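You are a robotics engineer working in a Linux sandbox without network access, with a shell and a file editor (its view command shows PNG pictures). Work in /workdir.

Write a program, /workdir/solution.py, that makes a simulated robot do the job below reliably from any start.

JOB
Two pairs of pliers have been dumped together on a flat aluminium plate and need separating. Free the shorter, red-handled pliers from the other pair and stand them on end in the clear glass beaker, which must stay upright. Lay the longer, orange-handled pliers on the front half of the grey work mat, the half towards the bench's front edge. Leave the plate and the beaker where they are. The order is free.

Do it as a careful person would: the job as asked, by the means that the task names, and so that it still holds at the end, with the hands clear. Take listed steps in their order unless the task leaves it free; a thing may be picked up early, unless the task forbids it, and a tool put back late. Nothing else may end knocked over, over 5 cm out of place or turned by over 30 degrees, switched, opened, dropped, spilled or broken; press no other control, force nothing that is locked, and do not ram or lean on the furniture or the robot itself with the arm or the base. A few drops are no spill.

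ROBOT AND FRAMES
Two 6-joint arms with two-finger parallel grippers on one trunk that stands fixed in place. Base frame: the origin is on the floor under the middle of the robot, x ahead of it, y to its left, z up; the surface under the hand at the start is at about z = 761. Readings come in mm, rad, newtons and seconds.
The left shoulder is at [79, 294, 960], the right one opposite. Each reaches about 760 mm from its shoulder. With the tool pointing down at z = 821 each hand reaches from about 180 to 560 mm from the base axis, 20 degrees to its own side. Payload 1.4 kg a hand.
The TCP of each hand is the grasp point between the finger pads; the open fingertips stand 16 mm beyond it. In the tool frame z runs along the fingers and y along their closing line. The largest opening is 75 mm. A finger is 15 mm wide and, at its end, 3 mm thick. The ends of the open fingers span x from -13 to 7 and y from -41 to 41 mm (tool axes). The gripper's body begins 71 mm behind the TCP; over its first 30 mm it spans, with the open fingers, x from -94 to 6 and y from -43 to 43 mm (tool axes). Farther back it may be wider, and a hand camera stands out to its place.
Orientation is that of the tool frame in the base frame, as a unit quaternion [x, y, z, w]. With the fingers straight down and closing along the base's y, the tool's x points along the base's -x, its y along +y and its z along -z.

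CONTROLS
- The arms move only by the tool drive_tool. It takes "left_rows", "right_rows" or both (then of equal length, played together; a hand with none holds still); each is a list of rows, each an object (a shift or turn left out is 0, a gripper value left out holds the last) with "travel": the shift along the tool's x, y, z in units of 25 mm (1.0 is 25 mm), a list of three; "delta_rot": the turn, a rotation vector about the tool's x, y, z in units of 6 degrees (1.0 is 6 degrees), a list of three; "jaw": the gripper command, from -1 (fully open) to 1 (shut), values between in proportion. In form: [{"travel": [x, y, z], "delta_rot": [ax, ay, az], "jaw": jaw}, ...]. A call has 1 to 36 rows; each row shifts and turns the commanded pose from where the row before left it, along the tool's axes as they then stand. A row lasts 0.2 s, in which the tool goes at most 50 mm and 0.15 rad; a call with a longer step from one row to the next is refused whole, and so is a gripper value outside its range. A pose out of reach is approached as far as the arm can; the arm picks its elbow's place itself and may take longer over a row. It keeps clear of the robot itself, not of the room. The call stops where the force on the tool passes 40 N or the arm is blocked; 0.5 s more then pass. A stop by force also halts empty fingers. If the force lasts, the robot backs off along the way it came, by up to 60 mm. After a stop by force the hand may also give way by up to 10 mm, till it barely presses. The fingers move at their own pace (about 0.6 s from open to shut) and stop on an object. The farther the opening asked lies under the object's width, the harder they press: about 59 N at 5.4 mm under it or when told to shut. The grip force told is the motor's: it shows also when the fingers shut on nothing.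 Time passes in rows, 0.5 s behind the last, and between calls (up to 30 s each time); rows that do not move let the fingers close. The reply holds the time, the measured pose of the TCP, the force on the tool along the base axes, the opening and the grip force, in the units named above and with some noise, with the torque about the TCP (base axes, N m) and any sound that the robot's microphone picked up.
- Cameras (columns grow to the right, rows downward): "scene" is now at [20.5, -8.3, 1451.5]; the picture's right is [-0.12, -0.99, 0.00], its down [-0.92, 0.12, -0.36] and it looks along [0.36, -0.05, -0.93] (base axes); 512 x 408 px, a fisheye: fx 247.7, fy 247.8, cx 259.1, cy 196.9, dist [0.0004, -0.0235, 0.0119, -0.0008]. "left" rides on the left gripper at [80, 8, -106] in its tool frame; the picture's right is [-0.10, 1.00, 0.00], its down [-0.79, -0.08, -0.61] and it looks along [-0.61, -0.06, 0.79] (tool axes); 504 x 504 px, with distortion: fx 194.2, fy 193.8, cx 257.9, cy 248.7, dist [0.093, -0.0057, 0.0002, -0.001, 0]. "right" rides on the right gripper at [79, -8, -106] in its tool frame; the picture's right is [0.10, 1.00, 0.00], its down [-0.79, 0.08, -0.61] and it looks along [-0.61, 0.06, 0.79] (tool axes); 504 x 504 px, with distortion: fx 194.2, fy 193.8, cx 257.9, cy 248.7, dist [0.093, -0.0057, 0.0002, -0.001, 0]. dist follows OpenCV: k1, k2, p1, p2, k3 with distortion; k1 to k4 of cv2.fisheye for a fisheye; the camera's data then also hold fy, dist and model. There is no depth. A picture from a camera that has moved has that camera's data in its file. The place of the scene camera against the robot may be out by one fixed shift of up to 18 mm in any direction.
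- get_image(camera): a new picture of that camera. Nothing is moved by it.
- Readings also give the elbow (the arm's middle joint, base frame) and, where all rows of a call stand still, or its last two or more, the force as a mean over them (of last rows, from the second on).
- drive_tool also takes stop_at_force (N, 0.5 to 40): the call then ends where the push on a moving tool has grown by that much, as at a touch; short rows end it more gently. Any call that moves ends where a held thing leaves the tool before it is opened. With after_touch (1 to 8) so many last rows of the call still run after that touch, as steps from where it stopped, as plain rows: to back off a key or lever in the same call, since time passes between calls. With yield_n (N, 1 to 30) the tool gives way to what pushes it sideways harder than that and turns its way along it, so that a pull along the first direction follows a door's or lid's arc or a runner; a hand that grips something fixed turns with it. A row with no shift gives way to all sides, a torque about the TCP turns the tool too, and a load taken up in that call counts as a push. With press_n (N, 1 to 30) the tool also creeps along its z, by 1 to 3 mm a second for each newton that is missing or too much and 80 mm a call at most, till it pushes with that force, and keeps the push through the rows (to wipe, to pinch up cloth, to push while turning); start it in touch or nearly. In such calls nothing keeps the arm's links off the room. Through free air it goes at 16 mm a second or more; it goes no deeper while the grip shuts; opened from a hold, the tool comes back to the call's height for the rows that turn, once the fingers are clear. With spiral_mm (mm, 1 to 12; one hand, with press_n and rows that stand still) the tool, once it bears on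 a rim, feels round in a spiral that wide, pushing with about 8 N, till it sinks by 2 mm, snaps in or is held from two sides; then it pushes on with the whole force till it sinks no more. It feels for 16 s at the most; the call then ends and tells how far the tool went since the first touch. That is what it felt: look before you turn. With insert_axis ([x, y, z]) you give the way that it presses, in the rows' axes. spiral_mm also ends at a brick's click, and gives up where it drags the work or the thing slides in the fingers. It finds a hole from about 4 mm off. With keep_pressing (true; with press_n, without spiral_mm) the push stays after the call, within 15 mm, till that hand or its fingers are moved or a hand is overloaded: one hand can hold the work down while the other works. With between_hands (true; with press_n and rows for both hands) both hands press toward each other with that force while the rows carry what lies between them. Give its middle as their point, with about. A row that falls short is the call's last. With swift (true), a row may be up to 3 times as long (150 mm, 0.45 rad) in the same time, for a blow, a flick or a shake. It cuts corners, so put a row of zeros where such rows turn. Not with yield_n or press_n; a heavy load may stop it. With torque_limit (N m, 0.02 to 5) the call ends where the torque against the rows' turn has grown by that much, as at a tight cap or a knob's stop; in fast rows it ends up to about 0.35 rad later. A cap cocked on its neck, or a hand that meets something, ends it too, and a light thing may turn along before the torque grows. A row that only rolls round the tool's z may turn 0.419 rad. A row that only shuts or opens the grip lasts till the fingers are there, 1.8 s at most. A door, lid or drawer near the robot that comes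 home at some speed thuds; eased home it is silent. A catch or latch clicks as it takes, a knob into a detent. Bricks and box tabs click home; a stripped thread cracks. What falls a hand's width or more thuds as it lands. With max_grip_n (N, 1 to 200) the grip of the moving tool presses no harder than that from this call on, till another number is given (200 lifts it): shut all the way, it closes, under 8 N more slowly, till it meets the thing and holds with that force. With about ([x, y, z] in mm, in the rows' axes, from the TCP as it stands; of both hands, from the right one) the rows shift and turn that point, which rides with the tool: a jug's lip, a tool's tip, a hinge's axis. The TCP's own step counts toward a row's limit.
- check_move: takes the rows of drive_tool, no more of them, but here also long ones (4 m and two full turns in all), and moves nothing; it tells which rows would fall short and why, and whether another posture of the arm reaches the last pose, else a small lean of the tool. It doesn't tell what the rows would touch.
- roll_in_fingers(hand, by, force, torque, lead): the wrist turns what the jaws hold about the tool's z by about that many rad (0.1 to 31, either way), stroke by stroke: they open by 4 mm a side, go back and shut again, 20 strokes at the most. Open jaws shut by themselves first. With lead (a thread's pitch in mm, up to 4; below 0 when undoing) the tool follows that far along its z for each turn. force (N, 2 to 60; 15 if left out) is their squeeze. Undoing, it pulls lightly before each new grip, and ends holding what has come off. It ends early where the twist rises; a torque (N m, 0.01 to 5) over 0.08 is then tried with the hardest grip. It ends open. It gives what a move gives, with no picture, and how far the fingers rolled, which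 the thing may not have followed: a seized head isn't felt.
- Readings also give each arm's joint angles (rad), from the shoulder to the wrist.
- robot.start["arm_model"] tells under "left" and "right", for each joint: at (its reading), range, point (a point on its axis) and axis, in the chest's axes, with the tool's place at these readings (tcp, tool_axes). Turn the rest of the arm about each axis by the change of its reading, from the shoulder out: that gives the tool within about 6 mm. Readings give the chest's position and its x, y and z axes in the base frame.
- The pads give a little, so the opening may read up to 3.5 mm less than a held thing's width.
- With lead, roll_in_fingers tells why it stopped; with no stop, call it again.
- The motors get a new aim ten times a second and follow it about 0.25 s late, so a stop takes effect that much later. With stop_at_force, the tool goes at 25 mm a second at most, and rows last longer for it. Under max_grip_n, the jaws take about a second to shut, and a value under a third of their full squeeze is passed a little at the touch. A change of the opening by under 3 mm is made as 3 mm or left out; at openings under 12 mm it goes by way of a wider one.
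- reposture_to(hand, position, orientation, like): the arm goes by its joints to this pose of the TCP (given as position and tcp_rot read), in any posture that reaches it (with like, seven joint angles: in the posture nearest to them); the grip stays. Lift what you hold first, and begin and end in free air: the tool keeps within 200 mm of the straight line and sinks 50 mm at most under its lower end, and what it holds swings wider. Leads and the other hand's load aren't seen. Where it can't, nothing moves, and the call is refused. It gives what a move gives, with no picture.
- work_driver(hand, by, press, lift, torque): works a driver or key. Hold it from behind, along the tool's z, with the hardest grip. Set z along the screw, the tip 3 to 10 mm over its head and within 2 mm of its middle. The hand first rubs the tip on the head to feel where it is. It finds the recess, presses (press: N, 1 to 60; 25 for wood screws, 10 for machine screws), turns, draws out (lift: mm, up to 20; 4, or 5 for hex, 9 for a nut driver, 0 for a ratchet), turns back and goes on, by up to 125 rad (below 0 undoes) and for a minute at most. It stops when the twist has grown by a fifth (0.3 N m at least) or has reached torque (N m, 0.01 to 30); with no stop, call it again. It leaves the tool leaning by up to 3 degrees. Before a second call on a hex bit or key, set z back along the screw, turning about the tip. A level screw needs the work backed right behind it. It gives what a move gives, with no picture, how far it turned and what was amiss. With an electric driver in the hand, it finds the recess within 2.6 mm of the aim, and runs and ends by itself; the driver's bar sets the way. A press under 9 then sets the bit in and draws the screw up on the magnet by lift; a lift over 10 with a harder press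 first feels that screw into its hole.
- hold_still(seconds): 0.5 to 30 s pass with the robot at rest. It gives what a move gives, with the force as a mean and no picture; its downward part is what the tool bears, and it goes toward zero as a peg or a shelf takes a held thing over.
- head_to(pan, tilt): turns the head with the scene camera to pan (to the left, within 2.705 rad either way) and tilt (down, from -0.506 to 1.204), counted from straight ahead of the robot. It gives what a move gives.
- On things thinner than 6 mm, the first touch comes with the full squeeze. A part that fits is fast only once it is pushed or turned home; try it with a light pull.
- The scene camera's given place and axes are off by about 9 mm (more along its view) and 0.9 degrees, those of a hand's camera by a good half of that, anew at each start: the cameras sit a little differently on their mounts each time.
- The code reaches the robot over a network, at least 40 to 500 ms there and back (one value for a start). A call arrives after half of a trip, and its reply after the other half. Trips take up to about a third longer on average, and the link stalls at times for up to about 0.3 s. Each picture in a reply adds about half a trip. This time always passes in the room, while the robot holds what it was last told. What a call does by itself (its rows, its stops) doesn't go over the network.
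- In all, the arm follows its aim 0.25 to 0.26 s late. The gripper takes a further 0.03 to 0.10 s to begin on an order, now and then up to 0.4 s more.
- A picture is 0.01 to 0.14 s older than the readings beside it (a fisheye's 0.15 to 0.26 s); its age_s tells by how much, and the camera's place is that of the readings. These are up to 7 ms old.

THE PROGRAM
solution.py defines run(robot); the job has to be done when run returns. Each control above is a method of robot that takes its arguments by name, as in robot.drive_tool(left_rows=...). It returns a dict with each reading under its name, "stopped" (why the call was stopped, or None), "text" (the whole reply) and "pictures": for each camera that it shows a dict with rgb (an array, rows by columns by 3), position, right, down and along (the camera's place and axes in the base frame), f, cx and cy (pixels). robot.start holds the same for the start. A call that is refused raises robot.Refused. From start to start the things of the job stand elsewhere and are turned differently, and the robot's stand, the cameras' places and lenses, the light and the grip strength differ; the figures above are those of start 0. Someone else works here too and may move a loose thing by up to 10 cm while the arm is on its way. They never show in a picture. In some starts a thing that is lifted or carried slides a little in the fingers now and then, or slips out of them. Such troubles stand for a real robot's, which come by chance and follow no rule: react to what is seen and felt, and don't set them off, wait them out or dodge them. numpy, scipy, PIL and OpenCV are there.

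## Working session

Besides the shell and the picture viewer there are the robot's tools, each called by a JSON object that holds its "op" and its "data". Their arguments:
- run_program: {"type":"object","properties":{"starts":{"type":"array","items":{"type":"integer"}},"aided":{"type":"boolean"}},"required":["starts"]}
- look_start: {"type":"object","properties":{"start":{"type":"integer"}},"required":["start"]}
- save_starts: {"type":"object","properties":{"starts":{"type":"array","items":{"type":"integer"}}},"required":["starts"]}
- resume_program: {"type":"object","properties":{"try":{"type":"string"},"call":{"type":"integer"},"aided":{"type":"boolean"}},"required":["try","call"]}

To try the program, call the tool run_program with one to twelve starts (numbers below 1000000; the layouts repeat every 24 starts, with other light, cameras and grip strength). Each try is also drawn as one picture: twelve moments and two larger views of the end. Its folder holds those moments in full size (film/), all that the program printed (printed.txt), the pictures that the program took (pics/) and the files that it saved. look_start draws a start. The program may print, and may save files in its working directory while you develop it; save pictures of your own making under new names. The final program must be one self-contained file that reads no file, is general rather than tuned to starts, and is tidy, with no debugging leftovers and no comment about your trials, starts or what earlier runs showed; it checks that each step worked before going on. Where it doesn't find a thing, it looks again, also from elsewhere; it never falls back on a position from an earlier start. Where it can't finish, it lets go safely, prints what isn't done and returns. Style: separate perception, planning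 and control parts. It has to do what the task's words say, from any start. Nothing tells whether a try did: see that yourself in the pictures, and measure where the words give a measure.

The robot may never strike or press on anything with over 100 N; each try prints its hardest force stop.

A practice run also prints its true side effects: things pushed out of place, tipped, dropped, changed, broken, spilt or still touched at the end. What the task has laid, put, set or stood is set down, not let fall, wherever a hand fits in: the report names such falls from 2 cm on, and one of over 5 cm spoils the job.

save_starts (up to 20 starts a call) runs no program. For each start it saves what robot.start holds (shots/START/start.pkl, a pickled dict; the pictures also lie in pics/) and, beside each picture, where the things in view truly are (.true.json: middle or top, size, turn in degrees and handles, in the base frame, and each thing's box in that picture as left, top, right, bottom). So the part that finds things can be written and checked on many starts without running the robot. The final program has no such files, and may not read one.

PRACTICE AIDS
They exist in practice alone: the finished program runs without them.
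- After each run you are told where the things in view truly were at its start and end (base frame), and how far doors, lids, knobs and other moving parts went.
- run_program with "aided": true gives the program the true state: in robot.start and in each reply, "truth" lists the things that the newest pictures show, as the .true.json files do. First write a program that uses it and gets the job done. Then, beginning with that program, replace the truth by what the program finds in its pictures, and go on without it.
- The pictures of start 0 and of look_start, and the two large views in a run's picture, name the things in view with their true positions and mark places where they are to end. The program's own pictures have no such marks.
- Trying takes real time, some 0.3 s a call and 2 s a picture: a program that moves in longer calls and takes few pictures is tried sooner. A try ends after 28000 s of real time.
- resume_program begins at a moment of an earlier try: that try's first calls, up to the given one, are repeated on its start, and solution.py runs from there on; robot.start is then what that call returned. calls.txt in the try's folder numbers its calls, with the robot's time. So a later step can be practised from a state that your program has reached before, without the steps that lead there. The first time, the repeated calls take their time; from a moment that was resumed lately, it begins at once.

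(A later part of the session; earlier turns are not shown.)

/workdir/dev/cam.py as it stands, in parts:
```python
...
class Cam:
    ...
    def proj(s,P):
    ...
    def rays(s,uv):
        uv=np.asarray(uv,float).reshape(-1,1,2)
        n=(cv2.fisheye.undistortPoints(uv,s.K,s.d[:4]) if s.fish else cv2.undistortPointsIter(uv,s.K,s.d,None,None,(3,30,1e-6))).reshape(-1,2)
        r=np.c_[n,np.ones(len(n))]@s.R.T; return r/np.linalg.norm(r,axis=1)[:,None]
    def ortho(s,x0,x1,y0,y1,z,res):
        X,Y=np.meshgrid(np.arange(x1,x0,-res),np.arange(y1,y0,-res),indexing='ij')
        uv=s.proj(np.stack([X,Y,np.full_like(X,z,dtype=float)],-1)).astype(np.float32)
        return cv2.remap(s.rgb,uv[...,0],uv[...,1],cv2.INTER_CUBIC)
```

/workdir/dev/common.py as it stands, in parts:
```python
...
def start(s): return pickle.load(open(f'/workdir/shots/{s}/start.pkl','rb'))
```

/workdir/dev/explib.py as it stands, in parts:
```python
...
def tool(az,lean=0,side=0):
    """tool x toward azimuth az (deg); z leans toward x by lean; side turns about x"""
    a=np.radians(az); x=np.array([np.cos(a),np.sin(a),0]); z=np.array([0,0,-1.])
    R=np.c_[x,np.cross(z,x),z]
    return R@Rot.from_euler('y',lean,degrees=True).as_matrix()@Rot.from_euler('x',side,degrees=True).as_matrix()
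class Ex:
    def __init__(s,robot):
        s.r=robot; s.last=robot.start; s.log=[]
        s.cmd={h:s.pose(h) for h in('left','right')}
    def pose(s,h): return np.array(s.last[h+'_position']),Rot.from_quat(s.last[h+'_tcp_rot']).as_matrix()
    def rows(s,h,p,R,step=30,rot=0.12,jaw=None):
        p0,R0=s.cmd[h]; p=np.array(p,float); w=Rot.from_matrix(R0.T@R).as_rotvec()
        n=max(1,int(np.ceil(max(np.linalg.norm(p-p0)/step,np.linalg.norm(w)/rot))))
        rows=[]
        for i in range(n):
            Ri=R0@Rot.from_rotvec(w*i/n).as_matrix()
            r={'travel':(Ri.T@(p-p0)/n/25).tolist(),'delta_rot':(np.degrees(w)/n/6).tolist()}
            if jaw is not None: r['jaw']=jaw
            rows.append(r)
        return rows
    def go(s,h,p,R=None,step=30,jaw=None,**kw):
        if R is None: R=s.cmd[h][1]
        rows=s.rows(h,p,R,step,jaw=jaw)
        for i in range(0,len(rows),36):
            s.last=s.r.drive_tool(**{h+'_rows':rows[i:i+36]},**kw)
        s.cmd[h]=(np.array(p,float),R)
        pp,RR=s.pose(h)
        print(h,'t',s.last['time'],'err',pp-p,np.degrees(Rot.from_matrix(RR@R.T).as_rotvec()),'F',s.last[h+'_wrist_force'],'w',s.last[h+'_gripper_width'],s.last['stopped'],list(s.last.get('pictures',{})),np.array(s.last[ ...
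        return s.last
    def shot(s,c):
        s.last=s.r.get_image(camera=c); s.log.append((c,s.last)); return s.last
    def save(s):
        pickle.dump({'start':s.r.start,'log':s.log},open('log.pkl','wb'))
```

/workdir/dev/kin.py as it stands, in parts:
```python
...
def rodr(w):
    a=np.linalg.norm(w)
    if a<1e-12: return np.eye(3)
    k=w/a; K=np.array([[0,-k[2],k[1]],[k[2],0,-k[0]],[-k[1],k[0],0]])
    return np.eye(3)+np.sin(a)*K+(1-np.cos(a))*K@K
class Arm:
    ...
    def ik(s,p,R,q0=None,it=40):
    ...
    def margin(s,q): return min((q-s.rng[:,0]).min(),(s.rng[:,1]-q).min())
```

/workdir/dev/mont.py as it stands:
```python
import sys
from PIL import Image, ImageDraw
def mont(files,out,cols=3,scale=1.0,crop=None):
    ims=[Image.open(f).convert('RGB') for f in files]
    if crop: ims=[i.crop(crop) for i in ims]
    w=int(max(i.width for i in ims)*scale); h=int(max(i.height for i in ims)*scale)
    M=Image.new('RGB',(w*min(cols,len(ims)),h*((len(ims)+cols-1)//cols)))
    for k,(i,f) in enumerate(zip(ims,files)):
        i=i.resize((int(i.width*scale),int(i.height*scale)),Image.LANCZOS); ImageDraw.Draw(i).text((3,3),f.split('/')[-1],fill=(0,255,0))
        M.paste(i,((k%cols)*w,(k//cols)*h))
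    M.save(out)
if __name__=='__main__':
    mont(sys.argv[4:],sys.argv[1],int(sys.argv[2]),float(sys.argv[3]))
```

View /workdir/dev/a.png

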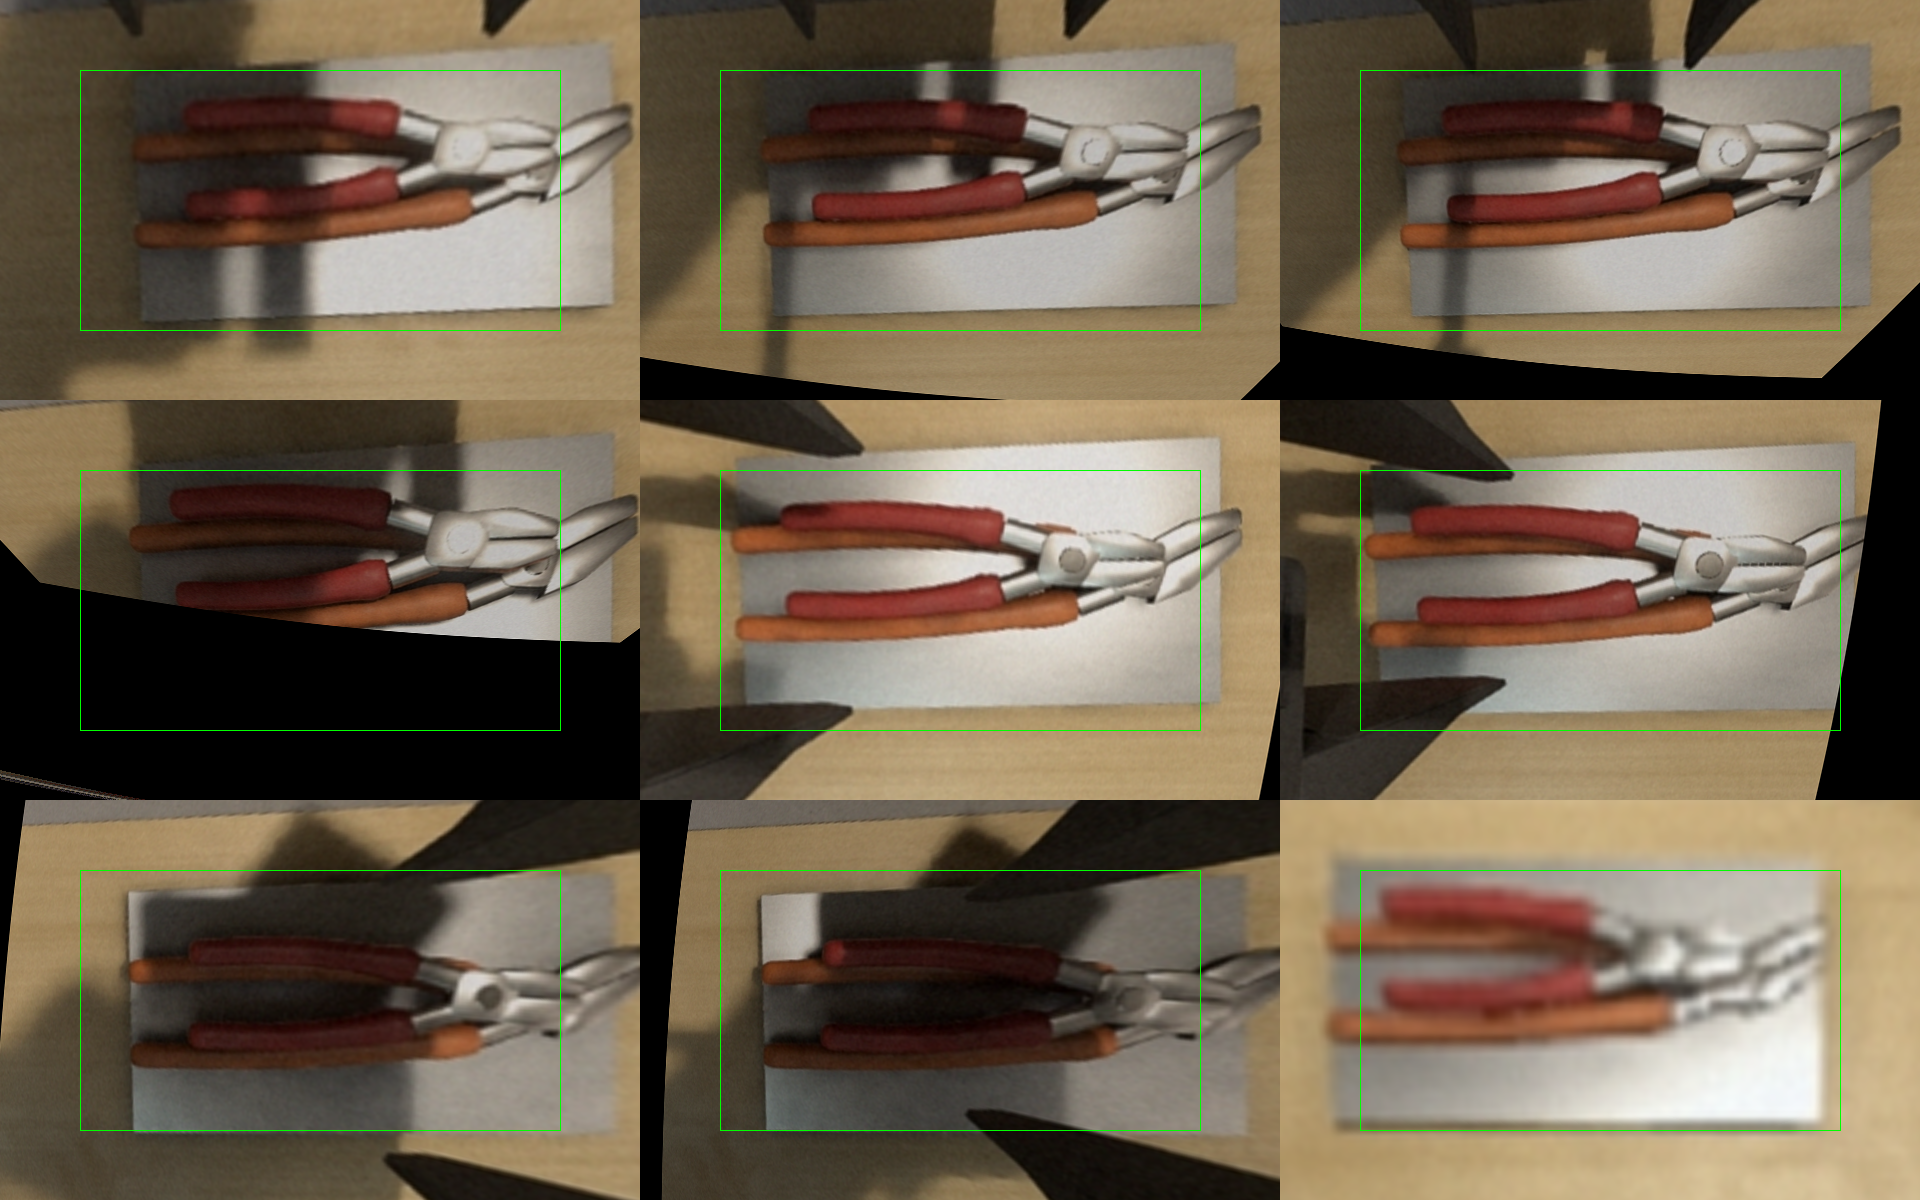

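View /workdir/dev/b.png

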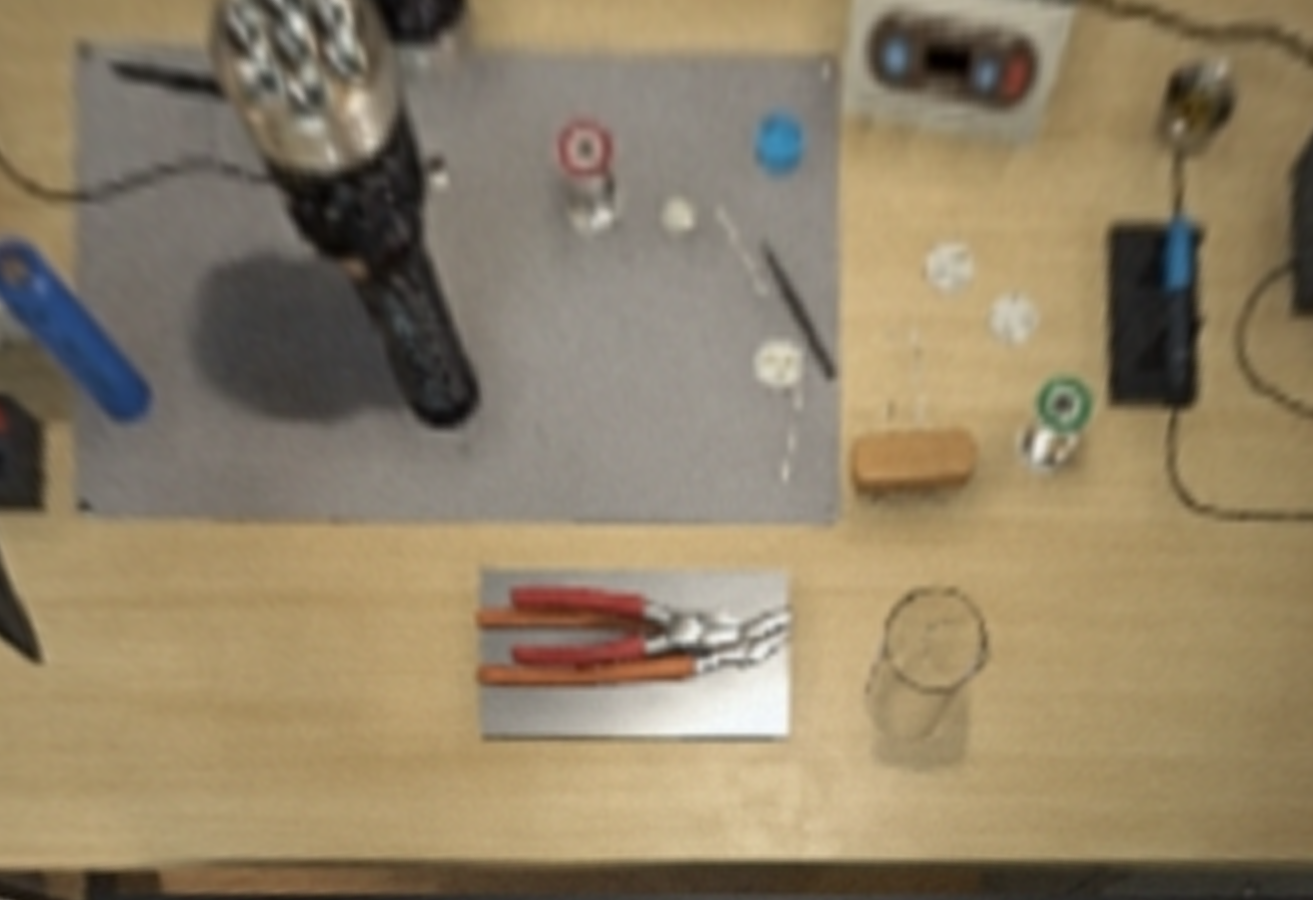

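```bash
cd /workdir/dev
cat > pl.py <<'E'
from cam import *
from scipy.optimize import least_squares
from scipy.ndimage import map_coordinates, gaussian_filter, gaussian_filter1d
def yellow(rgb):
    f=gaussian_filter(rgb.astype(np.float32),(0.8,0.8,0))+6
    return np.log(f[...,1]/f[...,2])*0.5+0.5*np.log(f[...,0]/f[...,2])
def moved(C,x,about):
    import copy; D=copy.copy(C); Q=Rot.from_rotvec(x[3:]).as_matrix(); D.R=Q@C.R; D.c=Q@(C.c-about)+about+x[:3]; return D
def plate_fit(C,c,verbose=False):
    Y=yellow(C.rgb); H,W=Y.shape; c=np.array([c[0],c[1],769.])
    cor=c+np.array([[-65,-120,0],[65,-120,0],[65,120,0],[-65,120,0]])
    P=[];N=[]
    for i in range(4):
        a,b=cor[i],cor[(i+1)%4]; n=int(np.linalg.norm(b-a)/4); t=(b-a)/np.linalg.norm(b-a)
        for s in np.linspace(0.04,0.96,n): P.append(a+(b-a)*s); N.append([t[1],-t[0],0])
    P=np.array(P);N=np.array(N,float)
    best=None
    def samp(D,Q):
        uv=D.proj(Q); return map_coordinates(Y,[uv[...,1],uv[...,0]],order=1,cval=np.nan)
    for dx in range(-40,41,3):
        for dy in range(-40,41,3):
            o=np.array([dx,dy,0]); s=np.nansum(np.clip(samp(C,P+o+5*N)-samp(C,P+o-5*N),-.3,.3))
            if best is None or s>best[0]: best=(s,o)
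    x=np.r_[-best[1],0,0,0].astype(float)
    for rng in (10,6,3,2):
        D=moved(C,x,c); s=np.arange(-rng-2,rng+2.01,0.25)
        prof=samp(D,P[:,None]+s[None,:,None]*N[:,None]); g=gaussian_filter1d(prof,4,axis=1,order=1)
        ok=np.isfinite(g).all(1); g=np.nan_to_num(g); k=g[:,8:-8].argmax(1)+8; gm=g[np.arange(len(g)),k]; ok&=gm>0.012
        uv=D.proj(P+s[k][:,None]*N)[ok]; rays=C.rays(uv)@C.R
        def res(x):
            D=moved(C,x,c); r=rays@D.R.T; Q=D.c+r*((769-D.c[2])/r[:,2])[:,None]
            return ((Q-P[ok])*N[ok]).sum(1)
        sol=least_squares(res,x,loss='cauchy',f_scale=max(0.4,rng/6),x_scale=[1,1,1,.005,.005,.005]); x=sol.x
    r=res(x)
    return moved(C,x,c),ok.sum(),np.median(np.abs(r))
E
cat > c2.py <<'E'
import pickle; from pl import *; from PIL import Image
np.set_printoptions(precision=1,suppress=True,linewidth=200)
L=pickle.load(open('../runs/004_start5/log.pkl','rb'))['log']
ims=[];cams=[]
for c,r in L:
    C=Cam(r['pictures'][c])
    if c=='left':
        D,n,m=plate_fit(C,(370,80)); cams.append(D)
        p=np.array(r[c+'_position']); R=Rot.from_quat(r[c+'_tcp_rot']).as_matrix()
        Q=D.R@C.R.T; pt=D.c+Q@(p-C.c); w=Rot.from_matrix(Q).as_rotvec(degrees=True)
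        print(n,round(m,2),'tcp err',pt-p,'rot',w,'| tool',R.T@(pt-p),R.T@w,np.array(r[c+'_joint angles'])*57.3)
        o=np.ascontiguousarray(D.ortho(270,470,-80,240,769,0.5))
        cv2.rectangle(o,(80,70),(560,330),(0,255,0),1); ims.append(o)
ims.append(ims[0]*0)
Image.fromarray(np.vstack([np.hstack(ims[i:i+3]) for i in (0,3,6)])).resize((1440,900)).save('a.png')
pickle.dump(cams,open('cams5.pkl','wb'))
E
python3 c2.py
```

```text
Traceback (most recent call last):
  File "/workdir/dev/c2.py", line 9, in <module>
    p=np.array(r[c+'_position']); R=Rot.from_quat(r[c+'_tcp_rot']).as_matrix()
               ~^^^^^^^^^^^^^^^
KeyError: 'left_position'
```

View /workdir/dev/a.png

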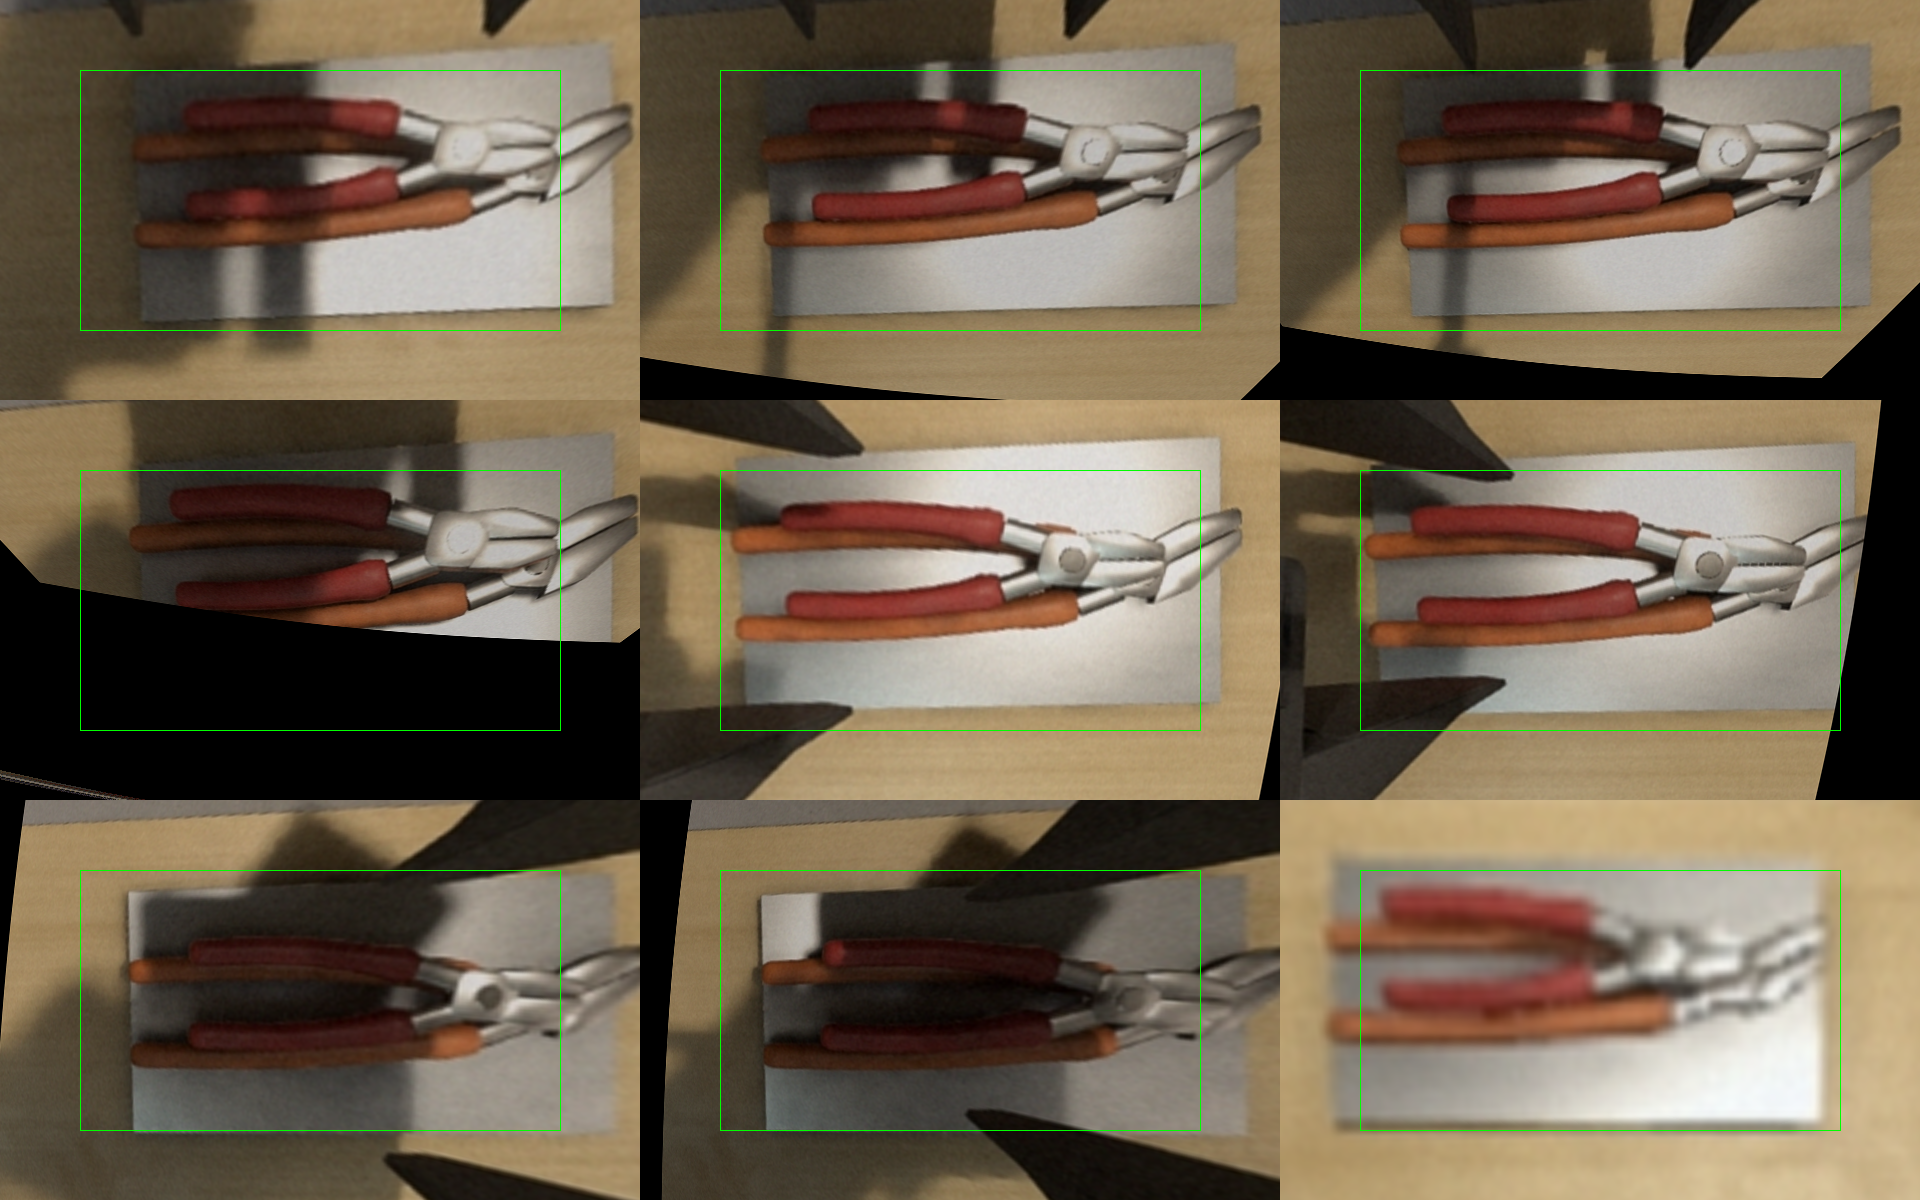

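```bash
cd /workdir/dev
python3 - <<'E'
import re
s=open('c2.py').read()
s=s.replace("ims=[];cams=[]","""ims=[];cams=[]
S=pickle.load(open('../runs/004_start5/log.pkl','rb'))['start']; C0=Cam(S['pictures']['left']); R0=Rot.from_quat(S['left_tcp_rot']).as_matrix(); mR=R0.T@C0.R; mp=R0.T@(C0.c-S['left_position']); print(L[1][1].keys(),mp,mR.T.tolist())""")
s=s.replace("p=np.array(r[c+'_position']); R=Rot.from_quat(r[c+'_tcp_rot']).as_matrix()","R=C.R@mR.T; p=C.c-R@mp")
s=s.replace(",np.array(r[c+'_joint angles'])*57.3",",p")
open('c2.py','w').write(s)
E
python3 c2.py
```

```text
dict_keys(['stopped', 'text', 'taken', 'truth', 'pictures']) [  78.6    8.6 -105.9] [[-0.09794163756305821, 0.9951903369853516, 0.0019049415865736155], [-0.7860911315977007, -0.07618901057793534, -0.6133970716351694], [-0.6103017028117425, -0.061574571359750196, 0.7897723746162246]]
88 0.02 tcp err [-1.6 12.7  8.9] rot [ 3.8  1.8 -1.5] | tool [ 1.6 12.7 -9. ] [-3.8  1.8  1.6] [348.8 101.1 961. ]
152 0.02 tcp err [-3.8  9.  10.7] rot [ 4.1  2.3 -1.7] | tool [  3.8   9.  -10.7] [-4.1  2.3  1.7] [396.5  99.9 881.8]
155 0.01 tcp err [-5.2  8.2 10.6] rot [ 4.4  1.9 -1.6] | tool [  5.    8.1 -10.7] [-4.4  2.   1.7] [401.9  97.2 844.8]
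80 0.22 tcp err [-9.5 10.3  2.7] rot [ 5.1  1.4 -0.3] | tool [ 7.7 10.3 -6.3] [-4.6  1.5  2.4] [429.2  60.6 894.3]
153 0.24 tcp err [-2.8 -0.6  3.7] rot [ 3.3  2.9 -1.6] | tool [ 2.2  2.8 -3. ] [-3.4 -3.2  0.2] [371.  129.4 896.9]
125 0.06 tcp err [-4.2 -0.   4.2] rot [ 3.1  2.  -1.5] | tool [ 2.   4.1 -3.8] [-2.6 -3.   0.5] [373.5 129.8 843.2]
112 0.07 tcp err [-28.7  12.1   5.1] rot [  5.7 -12.8  -1.1] | tool [ 12.3 -28.6  -5. ] [-12.8   5.6   1. ] [370.6 111.8 897.1]
65 0.1 tcp err [ -3.8  16.6 -98.9] rot [ 2.7 56.6 -2.9] | tool [17.8 -5.5 98.6] [56.6  3.2  2.4] [372.  110.3 845.4]
```

```bash
cd /workdir/dev; python3 - <<'E'
s=open('explib.py').read()
s=s.replace("s.last=s.r.get_image(camera=c); s.log.append((c,s.last)); return s.last","r=dict(s.last); r.update(s.r.get_image(camera=c)); r['cmd']=dict(s.cmd); s.log.append((c,r)); return r")
s=s.replace("        print(h,'t'","        if s.verbose: print(h,'t'").replace("class Ex:","class Ex:\n    verbose=False")
s+='''
def truth(r):
    t=r['truth']; return {x['name']:x for x in (t['things'] if isinstance(t,dict) else t)}
'''
open('explib.py','w').write(s)
E
cat > e2.py <<'E'
def run(robot):
    e=Ex(robot); T=truth(robot.start); A=Arm(robot.start,'left')
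    c=np.array(T['aluminium cooling plate']['centre'])
    robot.head_to(pan=0.0,tilt=1.05)
    e.go('right',[250,-400,1020],tool(170))
    e.go('left',[250,400,1020],tool(190))
    e.shot('scene'); rng=np.random.default_rng(1)
    e.go('left',[c[0]-20,c[1]+40,980],tool(180))
    for az in (130,160,180,180,200,220,240,255,268,268):
        k=0
        for _ in range(200):
            R=tool(az+rng.uniform(-8,8),rng.uniform(-15,35),rng.uniform(-15,15)); d=rng.uniform(190,280)
            look=R@np.array([-0.33,0,0.94]); p=c+[rng.uniform(-15,15),rng.uniform(-15,15),0]-d*look-R@np.array([80,8,-106])
            q,er=A.ik(p,R)
            if er>1 or A.margin(q)<0.08 or p[2]<845 or p[0]>c[0]+50 or p[0]<220: continue
            e.go('left',p,R); e.go('left',p,R); e.shot('left'); k+=1
            if k==3: break
    e.go('left',[c[0],c[1]+40,880],tool(268,20))
    for j in (-1,-0.6,-0.3,0,0.5,1,-1):
        for _ in range(2): e.go('left',[c[0],c[1]+40,880],jaw=j)
        e.shot('left'); print(j,e.last['left_gripper_width'],e.last['left_gripper_force'])
    e.save()
E
cat kin.py explib.py e2.py > ../solution.py
```

```text
(no output)
```

{"op": "run_program", "data": {"starts": [0,1,9], "aided": true}}

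```text
start 0: the program ran to its end; ended at 113 s after 117 calls; force stops 0; side effects: none; picture: runs/005_start0/film.png
truly, at the start (base frame, mm): pliers middle [320.0, 85.0, 789.0], turned -91.0 degrees; water pump pliers middle [320.0, 79.0, 777.0], turned -90.0 degrees; grey work mat top [530.0, 215.0, 762.0], turned -90.0 degrees; big fan flashlight button middle [490.0, 238.0, 910.0], slid to -0.0 (shut 0.0, open 1.0); big fan flashlight middle [523.0, 228.0, 882.0], turned 73.0 degrees; aluminium cooling plate middle [320.0, 80.0, 765.0], turned -90.0 degrees; lab beaker middle [350.0, -191.0, 808.0], turned -6.0 degrees; big fan flashlight tail cap middle [524.0, 228.0, 772.0], turned 73.0 degrees; nail brush middle [460.0, -135.0, 778.0], turned -85.0 degrees; cotton swab middle [495.0, -45.0, 764.0], turned -10.0 degrees; battery pack middle [520.0, 475.0, 816.0], turned 60.0 degrees; led board middle [550.0, -35.0, 764.0], turned -90.0 degrees; solder spool middle [491.0, -246.0, 782.0], turned -60.0 degrees; solder spool middle [673.0, 109.0, 783.0], turned -113.0 degrees; cotton swab middle [546.0, -122.0, 763.0], turned -3.0 degrees; cotton swab middle [542.0, -144.0, 763.0], turned 4.0 degrees
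truly, at the end (base frame, mm): pliers middle [320.0, 85.0, 789.0], turned -91.0 degrees; beaker top [352.0, -191.0, 765.0], turned -6.0 degrees; water pump pliers middle [320.0, 79.0, 777.0], turned -90.0 degrees; grey work mat top [530.0, 215.0, 762.0], turned -90.0 degrees; aluminium cooling plate middle [320.0, 80.0, 765.0], turned -90.0 degrees; big fan flashlight button middle [490.0, 240.0, 910.0], slid to -0.0 (shut 0.0, open 1.0); big fan flashlight middle [523.0, 229.0, 882.0], turned 71.0 degrees; big fan flashlight tail cap middle [523.0, 229.0, 772.0], turned 71.0 degrees; cotton swab middle [495.0, -45.0, 764.0], turned -10.0 degrees; led board middle [550.0, -35.0, 764.0], turned -90.0 degrees; nail brush middle [460.0, -135.0, 778.0], turned -85.0 degrees; lab beaker middle [350.0, -191.0, 808.0], turned -6.0 degrees; fine tweezers arm middle [584.0, -54.0, 765.0], turned to -0.0 degrees (shut 0.0, open 2.0); cotton swab middle [546.0, -122.0, 763.0], turned -3.0 degrees; soldering iron cord middle [493.0, -450.0, 767.0]; cotton swab middle [638.0, -5.0, 764.0], turned -151.0 degrees
truly, parts that move: big fan flashlight button slides from 0 (shut) to 1 (open) mm: -0 at the start, -0 to -0 on the way, -0 at the end; fine tweezers arm turns from 0 (shut) to 2 (open) degrees: -0 at the start, -0 to -0 on the way, -0 at the end; solder station heat dial turns from -120 (shut) to 120 (open) degrees: -120 at the start, -120 to -120 on the way, -120 at the end; big fan flashlight cooling fan turns from 0 (shut) to 360 (open) degrees: -0 at the start, -0 to -0 on the way, 0 at the end
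-1 74.9 0.0
-0.6 60.0 0.1
-0.3 49.0 0.2
0 37.9 0.0
0.5 19.0 0.1
1 0.0 45.5
-1 74.9 0.1

start 1: the program ran to its end; ended at 109 s after 117 calls; force stops 0; side effects: none; picture: runs/005_start1/film.png
truly, at the start (base frame, mm): pliers middle [420.0, 35.0, 789.0], turned -91.0 degrees; beaker top [321.0, -173.0, 765.0], turned 106.0 degrees; water pump pliers middle [420.0, 29.0, 777.0], turned -90.0 degrees; grey work mat top [630.0, 165.0, 762.0], turned -90.0 degrees; lab beaker middle [321.0, -175.0, 808.0], turned 106.0 degrees; aluminium cooling plate middle [420.0, 30.0, 765.0], turned -90.0 degrees; nail brush middle [560.0, -185.0, 778.0], turned -85.0 degrees; big fan flashlight button middle [590.0, 188.0, 910.0], slid to -0.0 (shut 0.0, open 1.0); solder spool middle [591.0, -296.0, 782.0], turned -60.0 degrees; cotton swab middle [595.0, -95.0, 764.0], turned -10.0 degrees; big fan flashlight middle [623.0, 178.0, 882.0], turned 73.0 degrees; cotton swab middle [642.0, -194.0, 763.0], turned 4.0 degrees; cotton swab middle [646.0, -172.0, 763.0], turned -3.0 degrees; led board middle [650.0, -85.0, 764.0], turned -90.0 degrees; big fan flashlight tail cap middle [624.0, 178.0, 772.0], turned 73.0 degrees; fine tweezers arm middle [684.0, -104.0, 765.0], turned to -0.0 degrees (shut 0.0, open 2.0)
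truly, at the end (base frame, mm): pliers middle [420.0, 35.0, 789.0], turned -91.0 degrees; beaker top [321.0, -173.0, 765.0], turned 106.0 degrees; water pump pliers middle [420.0, 29.0, 777.0], turned -90.0 degrees; grey work mat top [630.0, 165.0, 762.0], turned -90.0 degrees; aluminium cooling plate middle [420.0, 30.0, 765.0], turned -90.0 degrees; big fan flashlight button middle [590.0, 188.0, 910.0], slid to -0.0 (shut 0.0, open 1.0); big fan flashlight middle [623.0, 178.0, 882.0], turned 73.0 degrees; big fan flashlight tail cap middle [624.0, 178.0, 772.0], turned 73.0 degrees; lab beaker middle [321.0, -175.0, 808.0], turned 106.0 degrees; cotton swab middle [595.0, -95.0, 764.0], turned -10.0 degrees; led board middle [650.0, -85.0, 764.0], turned -90.0 degrees; nail brush middle [560.0, -185.0, 778.0], turned -85.0 degrees; fine tweezers arm middle [684.0, -104.0, 765.0], turned to -0.0 degrees (shut 0.0, open 2.0); solder spool middle [773.0, 59.0, 783.0], turned -113.0 degrees; battery pack middle [620.0, 425.0, 816.0], turned 60.0 degrees; slotted contact plug middle [797.0, 182.0, 767.0], turned 10.0 degrees
truly, parts that move: big fan flashlight button slides from 0 (shut) to 1 (open) mm: -0 at the start, -0 to -0 on the way, -0 at the end; fine tweezers arm turns from 0 (shut) to 2 (open) degrees: -0 at the start, -0 to -0 on the way, -0 at the end; big fan flashlight cooling fan turns from 0 (shut) to 360 (open) degrees: -0 at the start, -0 to -0 on the way, -0 at the end
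-1 75.0 0.0
-0.6 60.0 0.0
-0.3 49.0 0.0
0 38.0 0.0
0.5 19.0 0.1
1 0.0 39.6
-1 75.0 0.0

start 9: the program ran to its end; ended at 102 s after 117 calls; force stops 0; side effects: none; picture: runs/005_start9/film.png
truly, at the start (base frame, mm): pliers middle [370.0, 135.0, 789.0], turned -91.0 degrees; beaker top [305.0, -120.0, 765.0], turned -64.0 degrees; water pump pliers middle [370.0, 129.0, 777.0], turned -90.0 degrees; grey work mat top [580.0, 265.0, 762.0], turned -90.0 degrees; lab beaker middle [304.0, -118.0, 808.0], turned -64.0 degrees; aluminium cooling plate middle [370.0, 130.0, 765.0], turned -90.0 degrees; big fan flashlight button middle [540.0, 288.0, 910.0], slid to -0.0 (shut 0.0, open 1.0); big fan flashlight middle [573.0, 278.0, 882.0], turned 73.0 degrees; nail brush middle [510.0, -85.0, 778.0], turned -85.0 degrees; big fan flashlight tail cap middle [574.0, 278.0, 772.0], turned 73.0 degrees; solder spool middle [541.0, -196.0, 782.0], turned -60.0 degrees; cotton swab middle [545.0, 5.0, 764.0], turned -10.0 degrees; cotton swab middle [592.0, -94.0, 763.0], turned 4.0 degrees; cotton swab middle [596.0, -72.0, 763.0], turned -3.0 degrees; battery pack middle [570.0, 525.0, 816.0], turned 60.0 degrees; led board middle [600.0, 15.0, 764.0], turned -90.0 degrees
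truly, at the end (base frame, mm): pliers middle [370.0, 135.0, 789.0], turned -91.0 degrees; beaker top [305.0, -120.0, 765.0], turned -64.0 degrees; water pump pliers middle [370.0, 129.0, 777.0], turned -90.0 degrees; grey work mat top [580.0, 265.0, 762.0], turned -90.0 degrees; aluminium cooling plate middle [370.0, 130.0, 765.0], turned -90.0 degrees; big fan flashlight button middle [540.0, 288.0, 910.0], slid to -0.0 (shut 0.0, open 1.0); big fan flashlight cooling fan middle [537.0, 289.0, 940.0], turned to 0.0 degrees (shut 0.0, open 360.0); big fan flashlight middle [574.0, 278.0, 882.0], turned 74.0 degrees; big fan flashlight tail cap middle [574.0, 278.0, 772.0], turned 74.0 degrees; cotton swab middle [545.0, 5.0, 764.0], turned -10.0 degrees; led board middle [600.0, 15.0, 764.0], turned -90.0 degrees; lab beaker middle [304.0, -118.0, 808.0], turned -64.0 degrees; nail brush middle [510.0, -85.0, 778.0], turned -85.0 degrees; fine tweezers arm middle [634.0, -4.0, 765.0], turned to -0.0 degrees (shut 0.0, open 2.0); cotton swab middle [596.0, -72.0, 763.0], turned -3.0 degrees; cotton swab middle [688.0, 45.0, 764.0], turned -151.0 degrees
truly, parts that move: big fan flashlight button slides from 0 (shut) to 1 (open) mm: -0 at the start, -0 to -0 on the way, -0 at the end; fine tweezers arm turns from 0 (shut) to 2 (open) degrees: -0 at the start, -0 to -0 on the way, -0 at the end; big fan flashlight cooling fan turns from 0 (shut) to 360 (open) degrees: -0 at the start, -0 to -0 on the way, 0 at the end
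-1 75.0 0.0
-0.6 60.1 0.0
-0.3 49.1 0.1
0 38.1 0.0
0.5 18.9 0.0
1 0.0 41.8
-1 74.8 0.1
```

```bash
cd /workdir/dev
python3 - <<'E'
s=open('pl.py').read()
s=s.replace("return ((Q-P[ok])*N[ok]).sum(1)","return np.r_[((Q-P[ok])*N[ok]).sum(1),x[3:]*3]")
s=s.replace("return moved(C,x,c),ok.sum(),np.median(np.abs(r))","good=np.abs(r[:-3])<1\n    return moved(C,x,c),good.sum(),np.median(np.abs(r)),(P[ok][good],N[ok][good],rays[good])")
open('pl.py','w').write(s)
E
cat > c3.py <<'E'
import pickle; from pl import *; from explib import truth
out={}
for s in (0,1,9):
    G=pickle.load(open(f'../runs/005_start{s}/log.pkl','rb')); c=truth(G['start'])['aluminium cooling plate']['centre']; o=[]
    for k,r in G['log']:
        if k!='left': continue
        C=Cam(r['pictures'][k]); D,n,m,obs=plate_fit(C,c); o.append((r,C,D,n,m,obs))
    out[s]=(G['start'],c,o)
pickle.dump(out,open('fits.pkl','wb'))
E
python3 c3.py; cat > c4.py <<'E'
import pickle; from pl import *; from kin import *
np.set_printoptions(precision=1,suppress=True,linewidth=200)
F=pickle.load(open('fits.pkl','rb'))
for s,(st,c,o) in F.items():
    A=Arm(st,'left'); O=[x for x in o[:31] if x[3]>110]; print('start',s,len(O))
    if s==0:
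      for r,C,D,n,m,obs in O:
        p=np.array(r['left_position']); Q=D.R@C.R.T
        print(n,round(m,2),D.c+Q@(p-C.c)-p,Rot.from_matrix(Q).as_rotvec(degrees=True),np.array(r['left_joint angles'])[[0,1,3,4,5,6]]*57.3)
    def model(x,r,C,mode):
        q=np.array(r['left_joint angles'])[[0,1,3,4,5,6]]; p0,R0,P,W=A.fk(q)
        dq=x[:6].copy()
        if mode>=1:
            m=np.array([0,1.5,1.5,.5,.4,1.]); cm=np.vstack([P[0],(P[1]+P[2])/2,(P[2]+P[3])/2,P[4],P[5],(P[5]+p0)/2])
            tau=np.array([sum(W[i]@np.cross(cm[j]-P[i],[0,0,-9.8*m[j]]) for j in range(i,6)) for i in range(6)])/1000
            dq=dq+x[12:18]*tau*.1
        p1,R1,_,_=A.fk(q+dq); Q=R1@R0.T
        Rc=Q@C.R@rodr(x[9:12]); cc=p1+Q@(C.c-p0)+R1@x[6:9]
        return cc,Rc
    for mode in (0,1):
        def res(x,per=False):
            out=[]
            for r,C,D,n,m,(P,N,rays) in O:
                cc,Rc=model(x,r,C,mode); d=rays@Rc.T; Q=cc+d*((769-cc[2])/d[:,2])[:,None]; out.append(((Q-P)*N).sum(1)[::3])
            if per: return np.array([np.sqrt(np.mean(a**2)) for a in out])
            return np.concatenate(out+[x[:6]/.03*3,x[6:9]/4*3,x[9:12]/.008*3,x[12:]/.1])
        x=least_squares(res,np.zeros(18),loss='soft_l1',x_scale=[.01]*6+[1]*3+[.01]*9).x
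        print(mode,'dq',x[:6]*57.3,'mount',x[6:9],x[9:12]*57.3,'sag deg/Nm',x[12:]*5.73,'\n  rms',res(x,True))
    E=[]
    for r,C,D,n,m,_ in O:
        cc,Rc=model(x,r,C,1); p=np.array(r['left_position']); l=C.R.T@(p-C.c)
        E.append(np.r_[D.c+D.R@l-cc-Rc@l,Rot.from_matrix(D.R@Rc.T).as_rotvec(degrees=True)])
    print('  tcp resid std',np.std(E,0),'max',np.abs(E).max(0))
E
python3 c4.py
```

```text
Traceback (most recent call last):
  File "/workdir/dev/c3.py", line 7, in <module>
    C=Cam(r['pictures'][k]); D,n,m,obs=plate_fit(C,c); o.append((r,C,D,n,m,obs))
                                       ~~~~~~~~~^^^^^
  File "/workdir/dev/pl.py", line 29, in plate_fit
    uv=D.proj(P+s[k][:,None]*N)[ok]; rays=C.rays(uv)@C.R
                                          ~~~~~~^^^^
  File "/workdir/dev/cam.py", line 19, in rays
    n=(cv2.fisheye.undistortPoints(uv,s.K,s.d[:4]) if s.fish else cv2.undistortPointsIter(uv,s.K,s.d,None,None,(3,30,1e-6))).reshape(-1,2)
                                                                  ~~~~~~~~~~~~~~~~~~~~~~~^^^^^^^^^^^^^^^^^^^^^^^^^^^^^^^^^^
cv2.error: OpenCV(4.12.0) /io/opencv/modules/calib3d/src/undistort.dispatch.cpp:347: error: (-215:Assertion failed) CV_IS_MAT(_src) && CV_IS_MAT(_dst) && (_src->rows == 1 || _src->cols == 1) && (_dst->rows == 1 || _dst->cols == 1) && _src->cols + _src->rows - 1 == _dst->rows + _dst->cols - 1 && (CV_MAT_TYPE(_src->type) == CV_32FC2 || CV_MAT_TYPE(_src->type) == CV_64FC2) && (CV_MAT_TYPE(_dst->type) == CV_32FC2 || CV_MAT_TYPE(_dst->type) == CV_64FC2) in function 'cvUndistortPointsInternal'

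Traceback (most recent call last):
  File "/workdir/dev/c4.py", line 3, in <module>
    F=pickle.load(open('fits.pkl','rb'))
                  ~~~~^^^^^^^^^^^^^^^^^
FileNotFoundError: [Errno 2] No such file or directory: 'fits.pkl'
```

```bash
cd /workdir/dev; sed -i 's/^        uv=D.proj(P+s\[k\]/        if ok.sum()<20: return C,0,9,None\n        uv=D.proj(P+s[k]/' pl.py; python3 c3.py; python3 c4.py; python3 mont.py a.png 6 0.55 $(ls ../runs/005_start*/pics/*left.png | grep -v 000_ | awk 'NR%5==2' | head -24)
```

```text
start 0 21
137 0.01 [ 9.6 13.  -1.7] [ 2.9  3.9 -0.1] [ 36.3  28.3  95.4  56.2  82.6 -18.1]
131 0.01 [ 4.4 10.1 -2.1] [ 2.7  2.  -0.3] [ 33.9  26.4  94.9  58.7  79.8 -14.8]
153 0.01 [ 8.3 12.1 -1. ] [ 2.   3.7 -0.4] [25.6 41.1 80.8 67.  73.7 31. ]
122 0.02 [10.7 20.4 -4. ] [ 3.3  4.  -0.6] [41.7 24.6 99.  53.8 98.2 44.9]
122 0.01 [12.2 18.3 -2.4] [ 3.8  3.5 -0.3] [42.5 27.6 96.5 55.6 98.  37.2]
150 0.23 [ 8.9 13.7  1.6] [ 1.9  3.6 -0.2] [27.7 49.5 67.7 79.1 80.  28.4]
113 0.02 [11.1 16.6 -1.2] [ 3.5  4.  -0.4] [36.3 37.7 73.2 80.8 87.9 59.3]
121 0.0 [ 5.8 16.  -7.7] [ 3.1  4.1 -0.5] [ 30.1  12.5 112.8  45.6  86.4  58.6]
130 0.01 [ 9.  17.6 -3.9] [ 3.3  3.9 -0.3] [ 34.7  22.6 101.8  51.2  91.4  49.2]
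153 0.2 [ 5.1 10.5 -2.6] [ 1.8  4.1 -0.5] [18.4 33.7 96.5 55.9 70.  62.8]
120 0.01 [ 6.9 18.2 -6.2] [ 3.7  3.9 -0.4] [ 35.4  11.5 113.8  48.5  92.9  67.6]
140 0.03 [10.4 14.8 -1.3] [ 3.3  4.7 -0.6] [32.4 42.1 69.7 81.4 85.  65.4]
152 0.22 [ 2.3  9.  -7.6] [ 1.5  4.2 -0.4] [ 13.9  17.3 111.6  49.2  65.1  82.3]
133 0.01 [ 6.8 16.7 -1.7] [ 3.4  3.8 -0.4] [32.6 35.8 80.9 75.1 87.4 85.7]
127 0.01 [ 2.6 11.9 -3.3] [ 1.9  3.8 -0.5] [ 19.3  29.7 102.8  58.   70.9  89.5]
123 0.05 [ 4.7 16.8 -7.6] [ 3.5  4.1 -0.5] [ 31.2  17.2 102.2  60.8  83.8 101.4]
132 0.01 [ 4.4 17.3 -5.5] [ 3.3  3.7 -0.3] [ 31.3  22.6  94.1  67.1  84.8 100.5]
140 0.02 [ 2.1  7.3 -8.3] [ 0.5  4.6 -0.3] [  7.3  12.4 126.9  41.5  57.8  96.4]
135 0.24 [ 0.3  9.7 -5. ] [ 1.2  3.8 -0.4] [ 12.9  17.7 109.2  57.5  65.8  94. ]
117 0.02 [ 3.8 15.1 -7.8] [ 2.9  4.9 -0.4] [ 26.4  17.9 108.2  55.2  79.8 108.8]
127 0.0 [  0.5  12.6 -10.7] [ 1.8  4.5 -0.6] [ 17.6   7.4 127.1  40.5  71.1 106.6]
0 dq [-3.3 -3.7  3.8 -0.  -0.7  0. ] mount [-7.  -6.6 10.1] [0.8 0.5 4.5] sag deg/Nm [0. 0. 0. 0. 0. 0.] 
  rms [1.5 1.  1.5 1.8 2.2 2.1 1.7 3.1 1.1 1.9 2.  1.3 2.6 1.9 1.9 1.6 1.3 2.  0.9 1.3 1.8]
1 dq [-1.7  5.5 -3.1  4.5  1.7 -1.5] mount [-4.3 -2.   2.7] [0.  0.2 0.7] sag deg/Nm [-0.  -0.3  0.1  0.3 -2.7 -0.2] 
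  rms [0.6 1.  0.6 1.9 0.8 1.  1.4 1.1 0.8 0.7 0.6 0.9 0.7 0.4 0.4 0.7 0.6 0.6 0.4 0.3 0.5]
  tcp resid std [1.6 1.7 0.7 0.7 0.7 0.2] max [4.8 4.  1.8 1.4 2.2 0.4]
start 1 16
0 dq [ 1.2 -0.3  1.2 -2.6  1.7  1.3] mount [ 5.8  2.5 -7.6] [-0.  -0.  -0.1] sag deg/Nm [0. 0. 0. 0. 0. 0.] 
  rms [0.6 1.2 0.7 1.3 0.7 0.6 0.4 1.  0.9 0.6 0.9 0.8 0.9 0.8 0.9 1.2]
1 dq [ 0.9 -3.8  3.3 -2.9  1.2  1.1] mount [ 5.6  2.2 -2.2] [-0.1  0.  -0. ] sag deg/Nm [ 0.   0.2 -0.2  0.5  0.7 -0.2] 
  rms [0.7 0.9 0.6 0.4 0.5 0.8 0.5 0.6 0.6 0.6 0.4 0.7 0.6 0.5 0.5 0.9]
  tcp resid std [2.  1.8 1.1 0.5 0.9 0.2] max [5.1 2.9 2.3 0.9 2.4 0.4]
start 9 9
0 dq [-1.2 -2.7  2.8 -1.2 -0.1 -1.4] mount [ 1.7 -4.3 -2.5] [1.1 0.1 1.2] sag deg/Nm [0. 0. 0. 0. 0. 0.] 
  rms [0.7 0.5 0.9 0.6 1.  1.7 0.7 0.7 0.8]
1 dq [-0.6  1.3 -0.4  1.4  0.8 -1.8] mount [ 4.4 -2.7 -4.2] [ 0.5 -0.1  0.1] sag deg/Nm [ 0.  -0.1 -0.   0.7 -0.8  0. ] 
  rms [0.3 0.4 0.4 0.4 0.5 0.4 0.4 0.5 0.5]
  tcp resid std [1.1 0.9 0.9 0.3 0.4 0.1] max [3.5 2.8 1.7 0.8 1.6 0.2]
```

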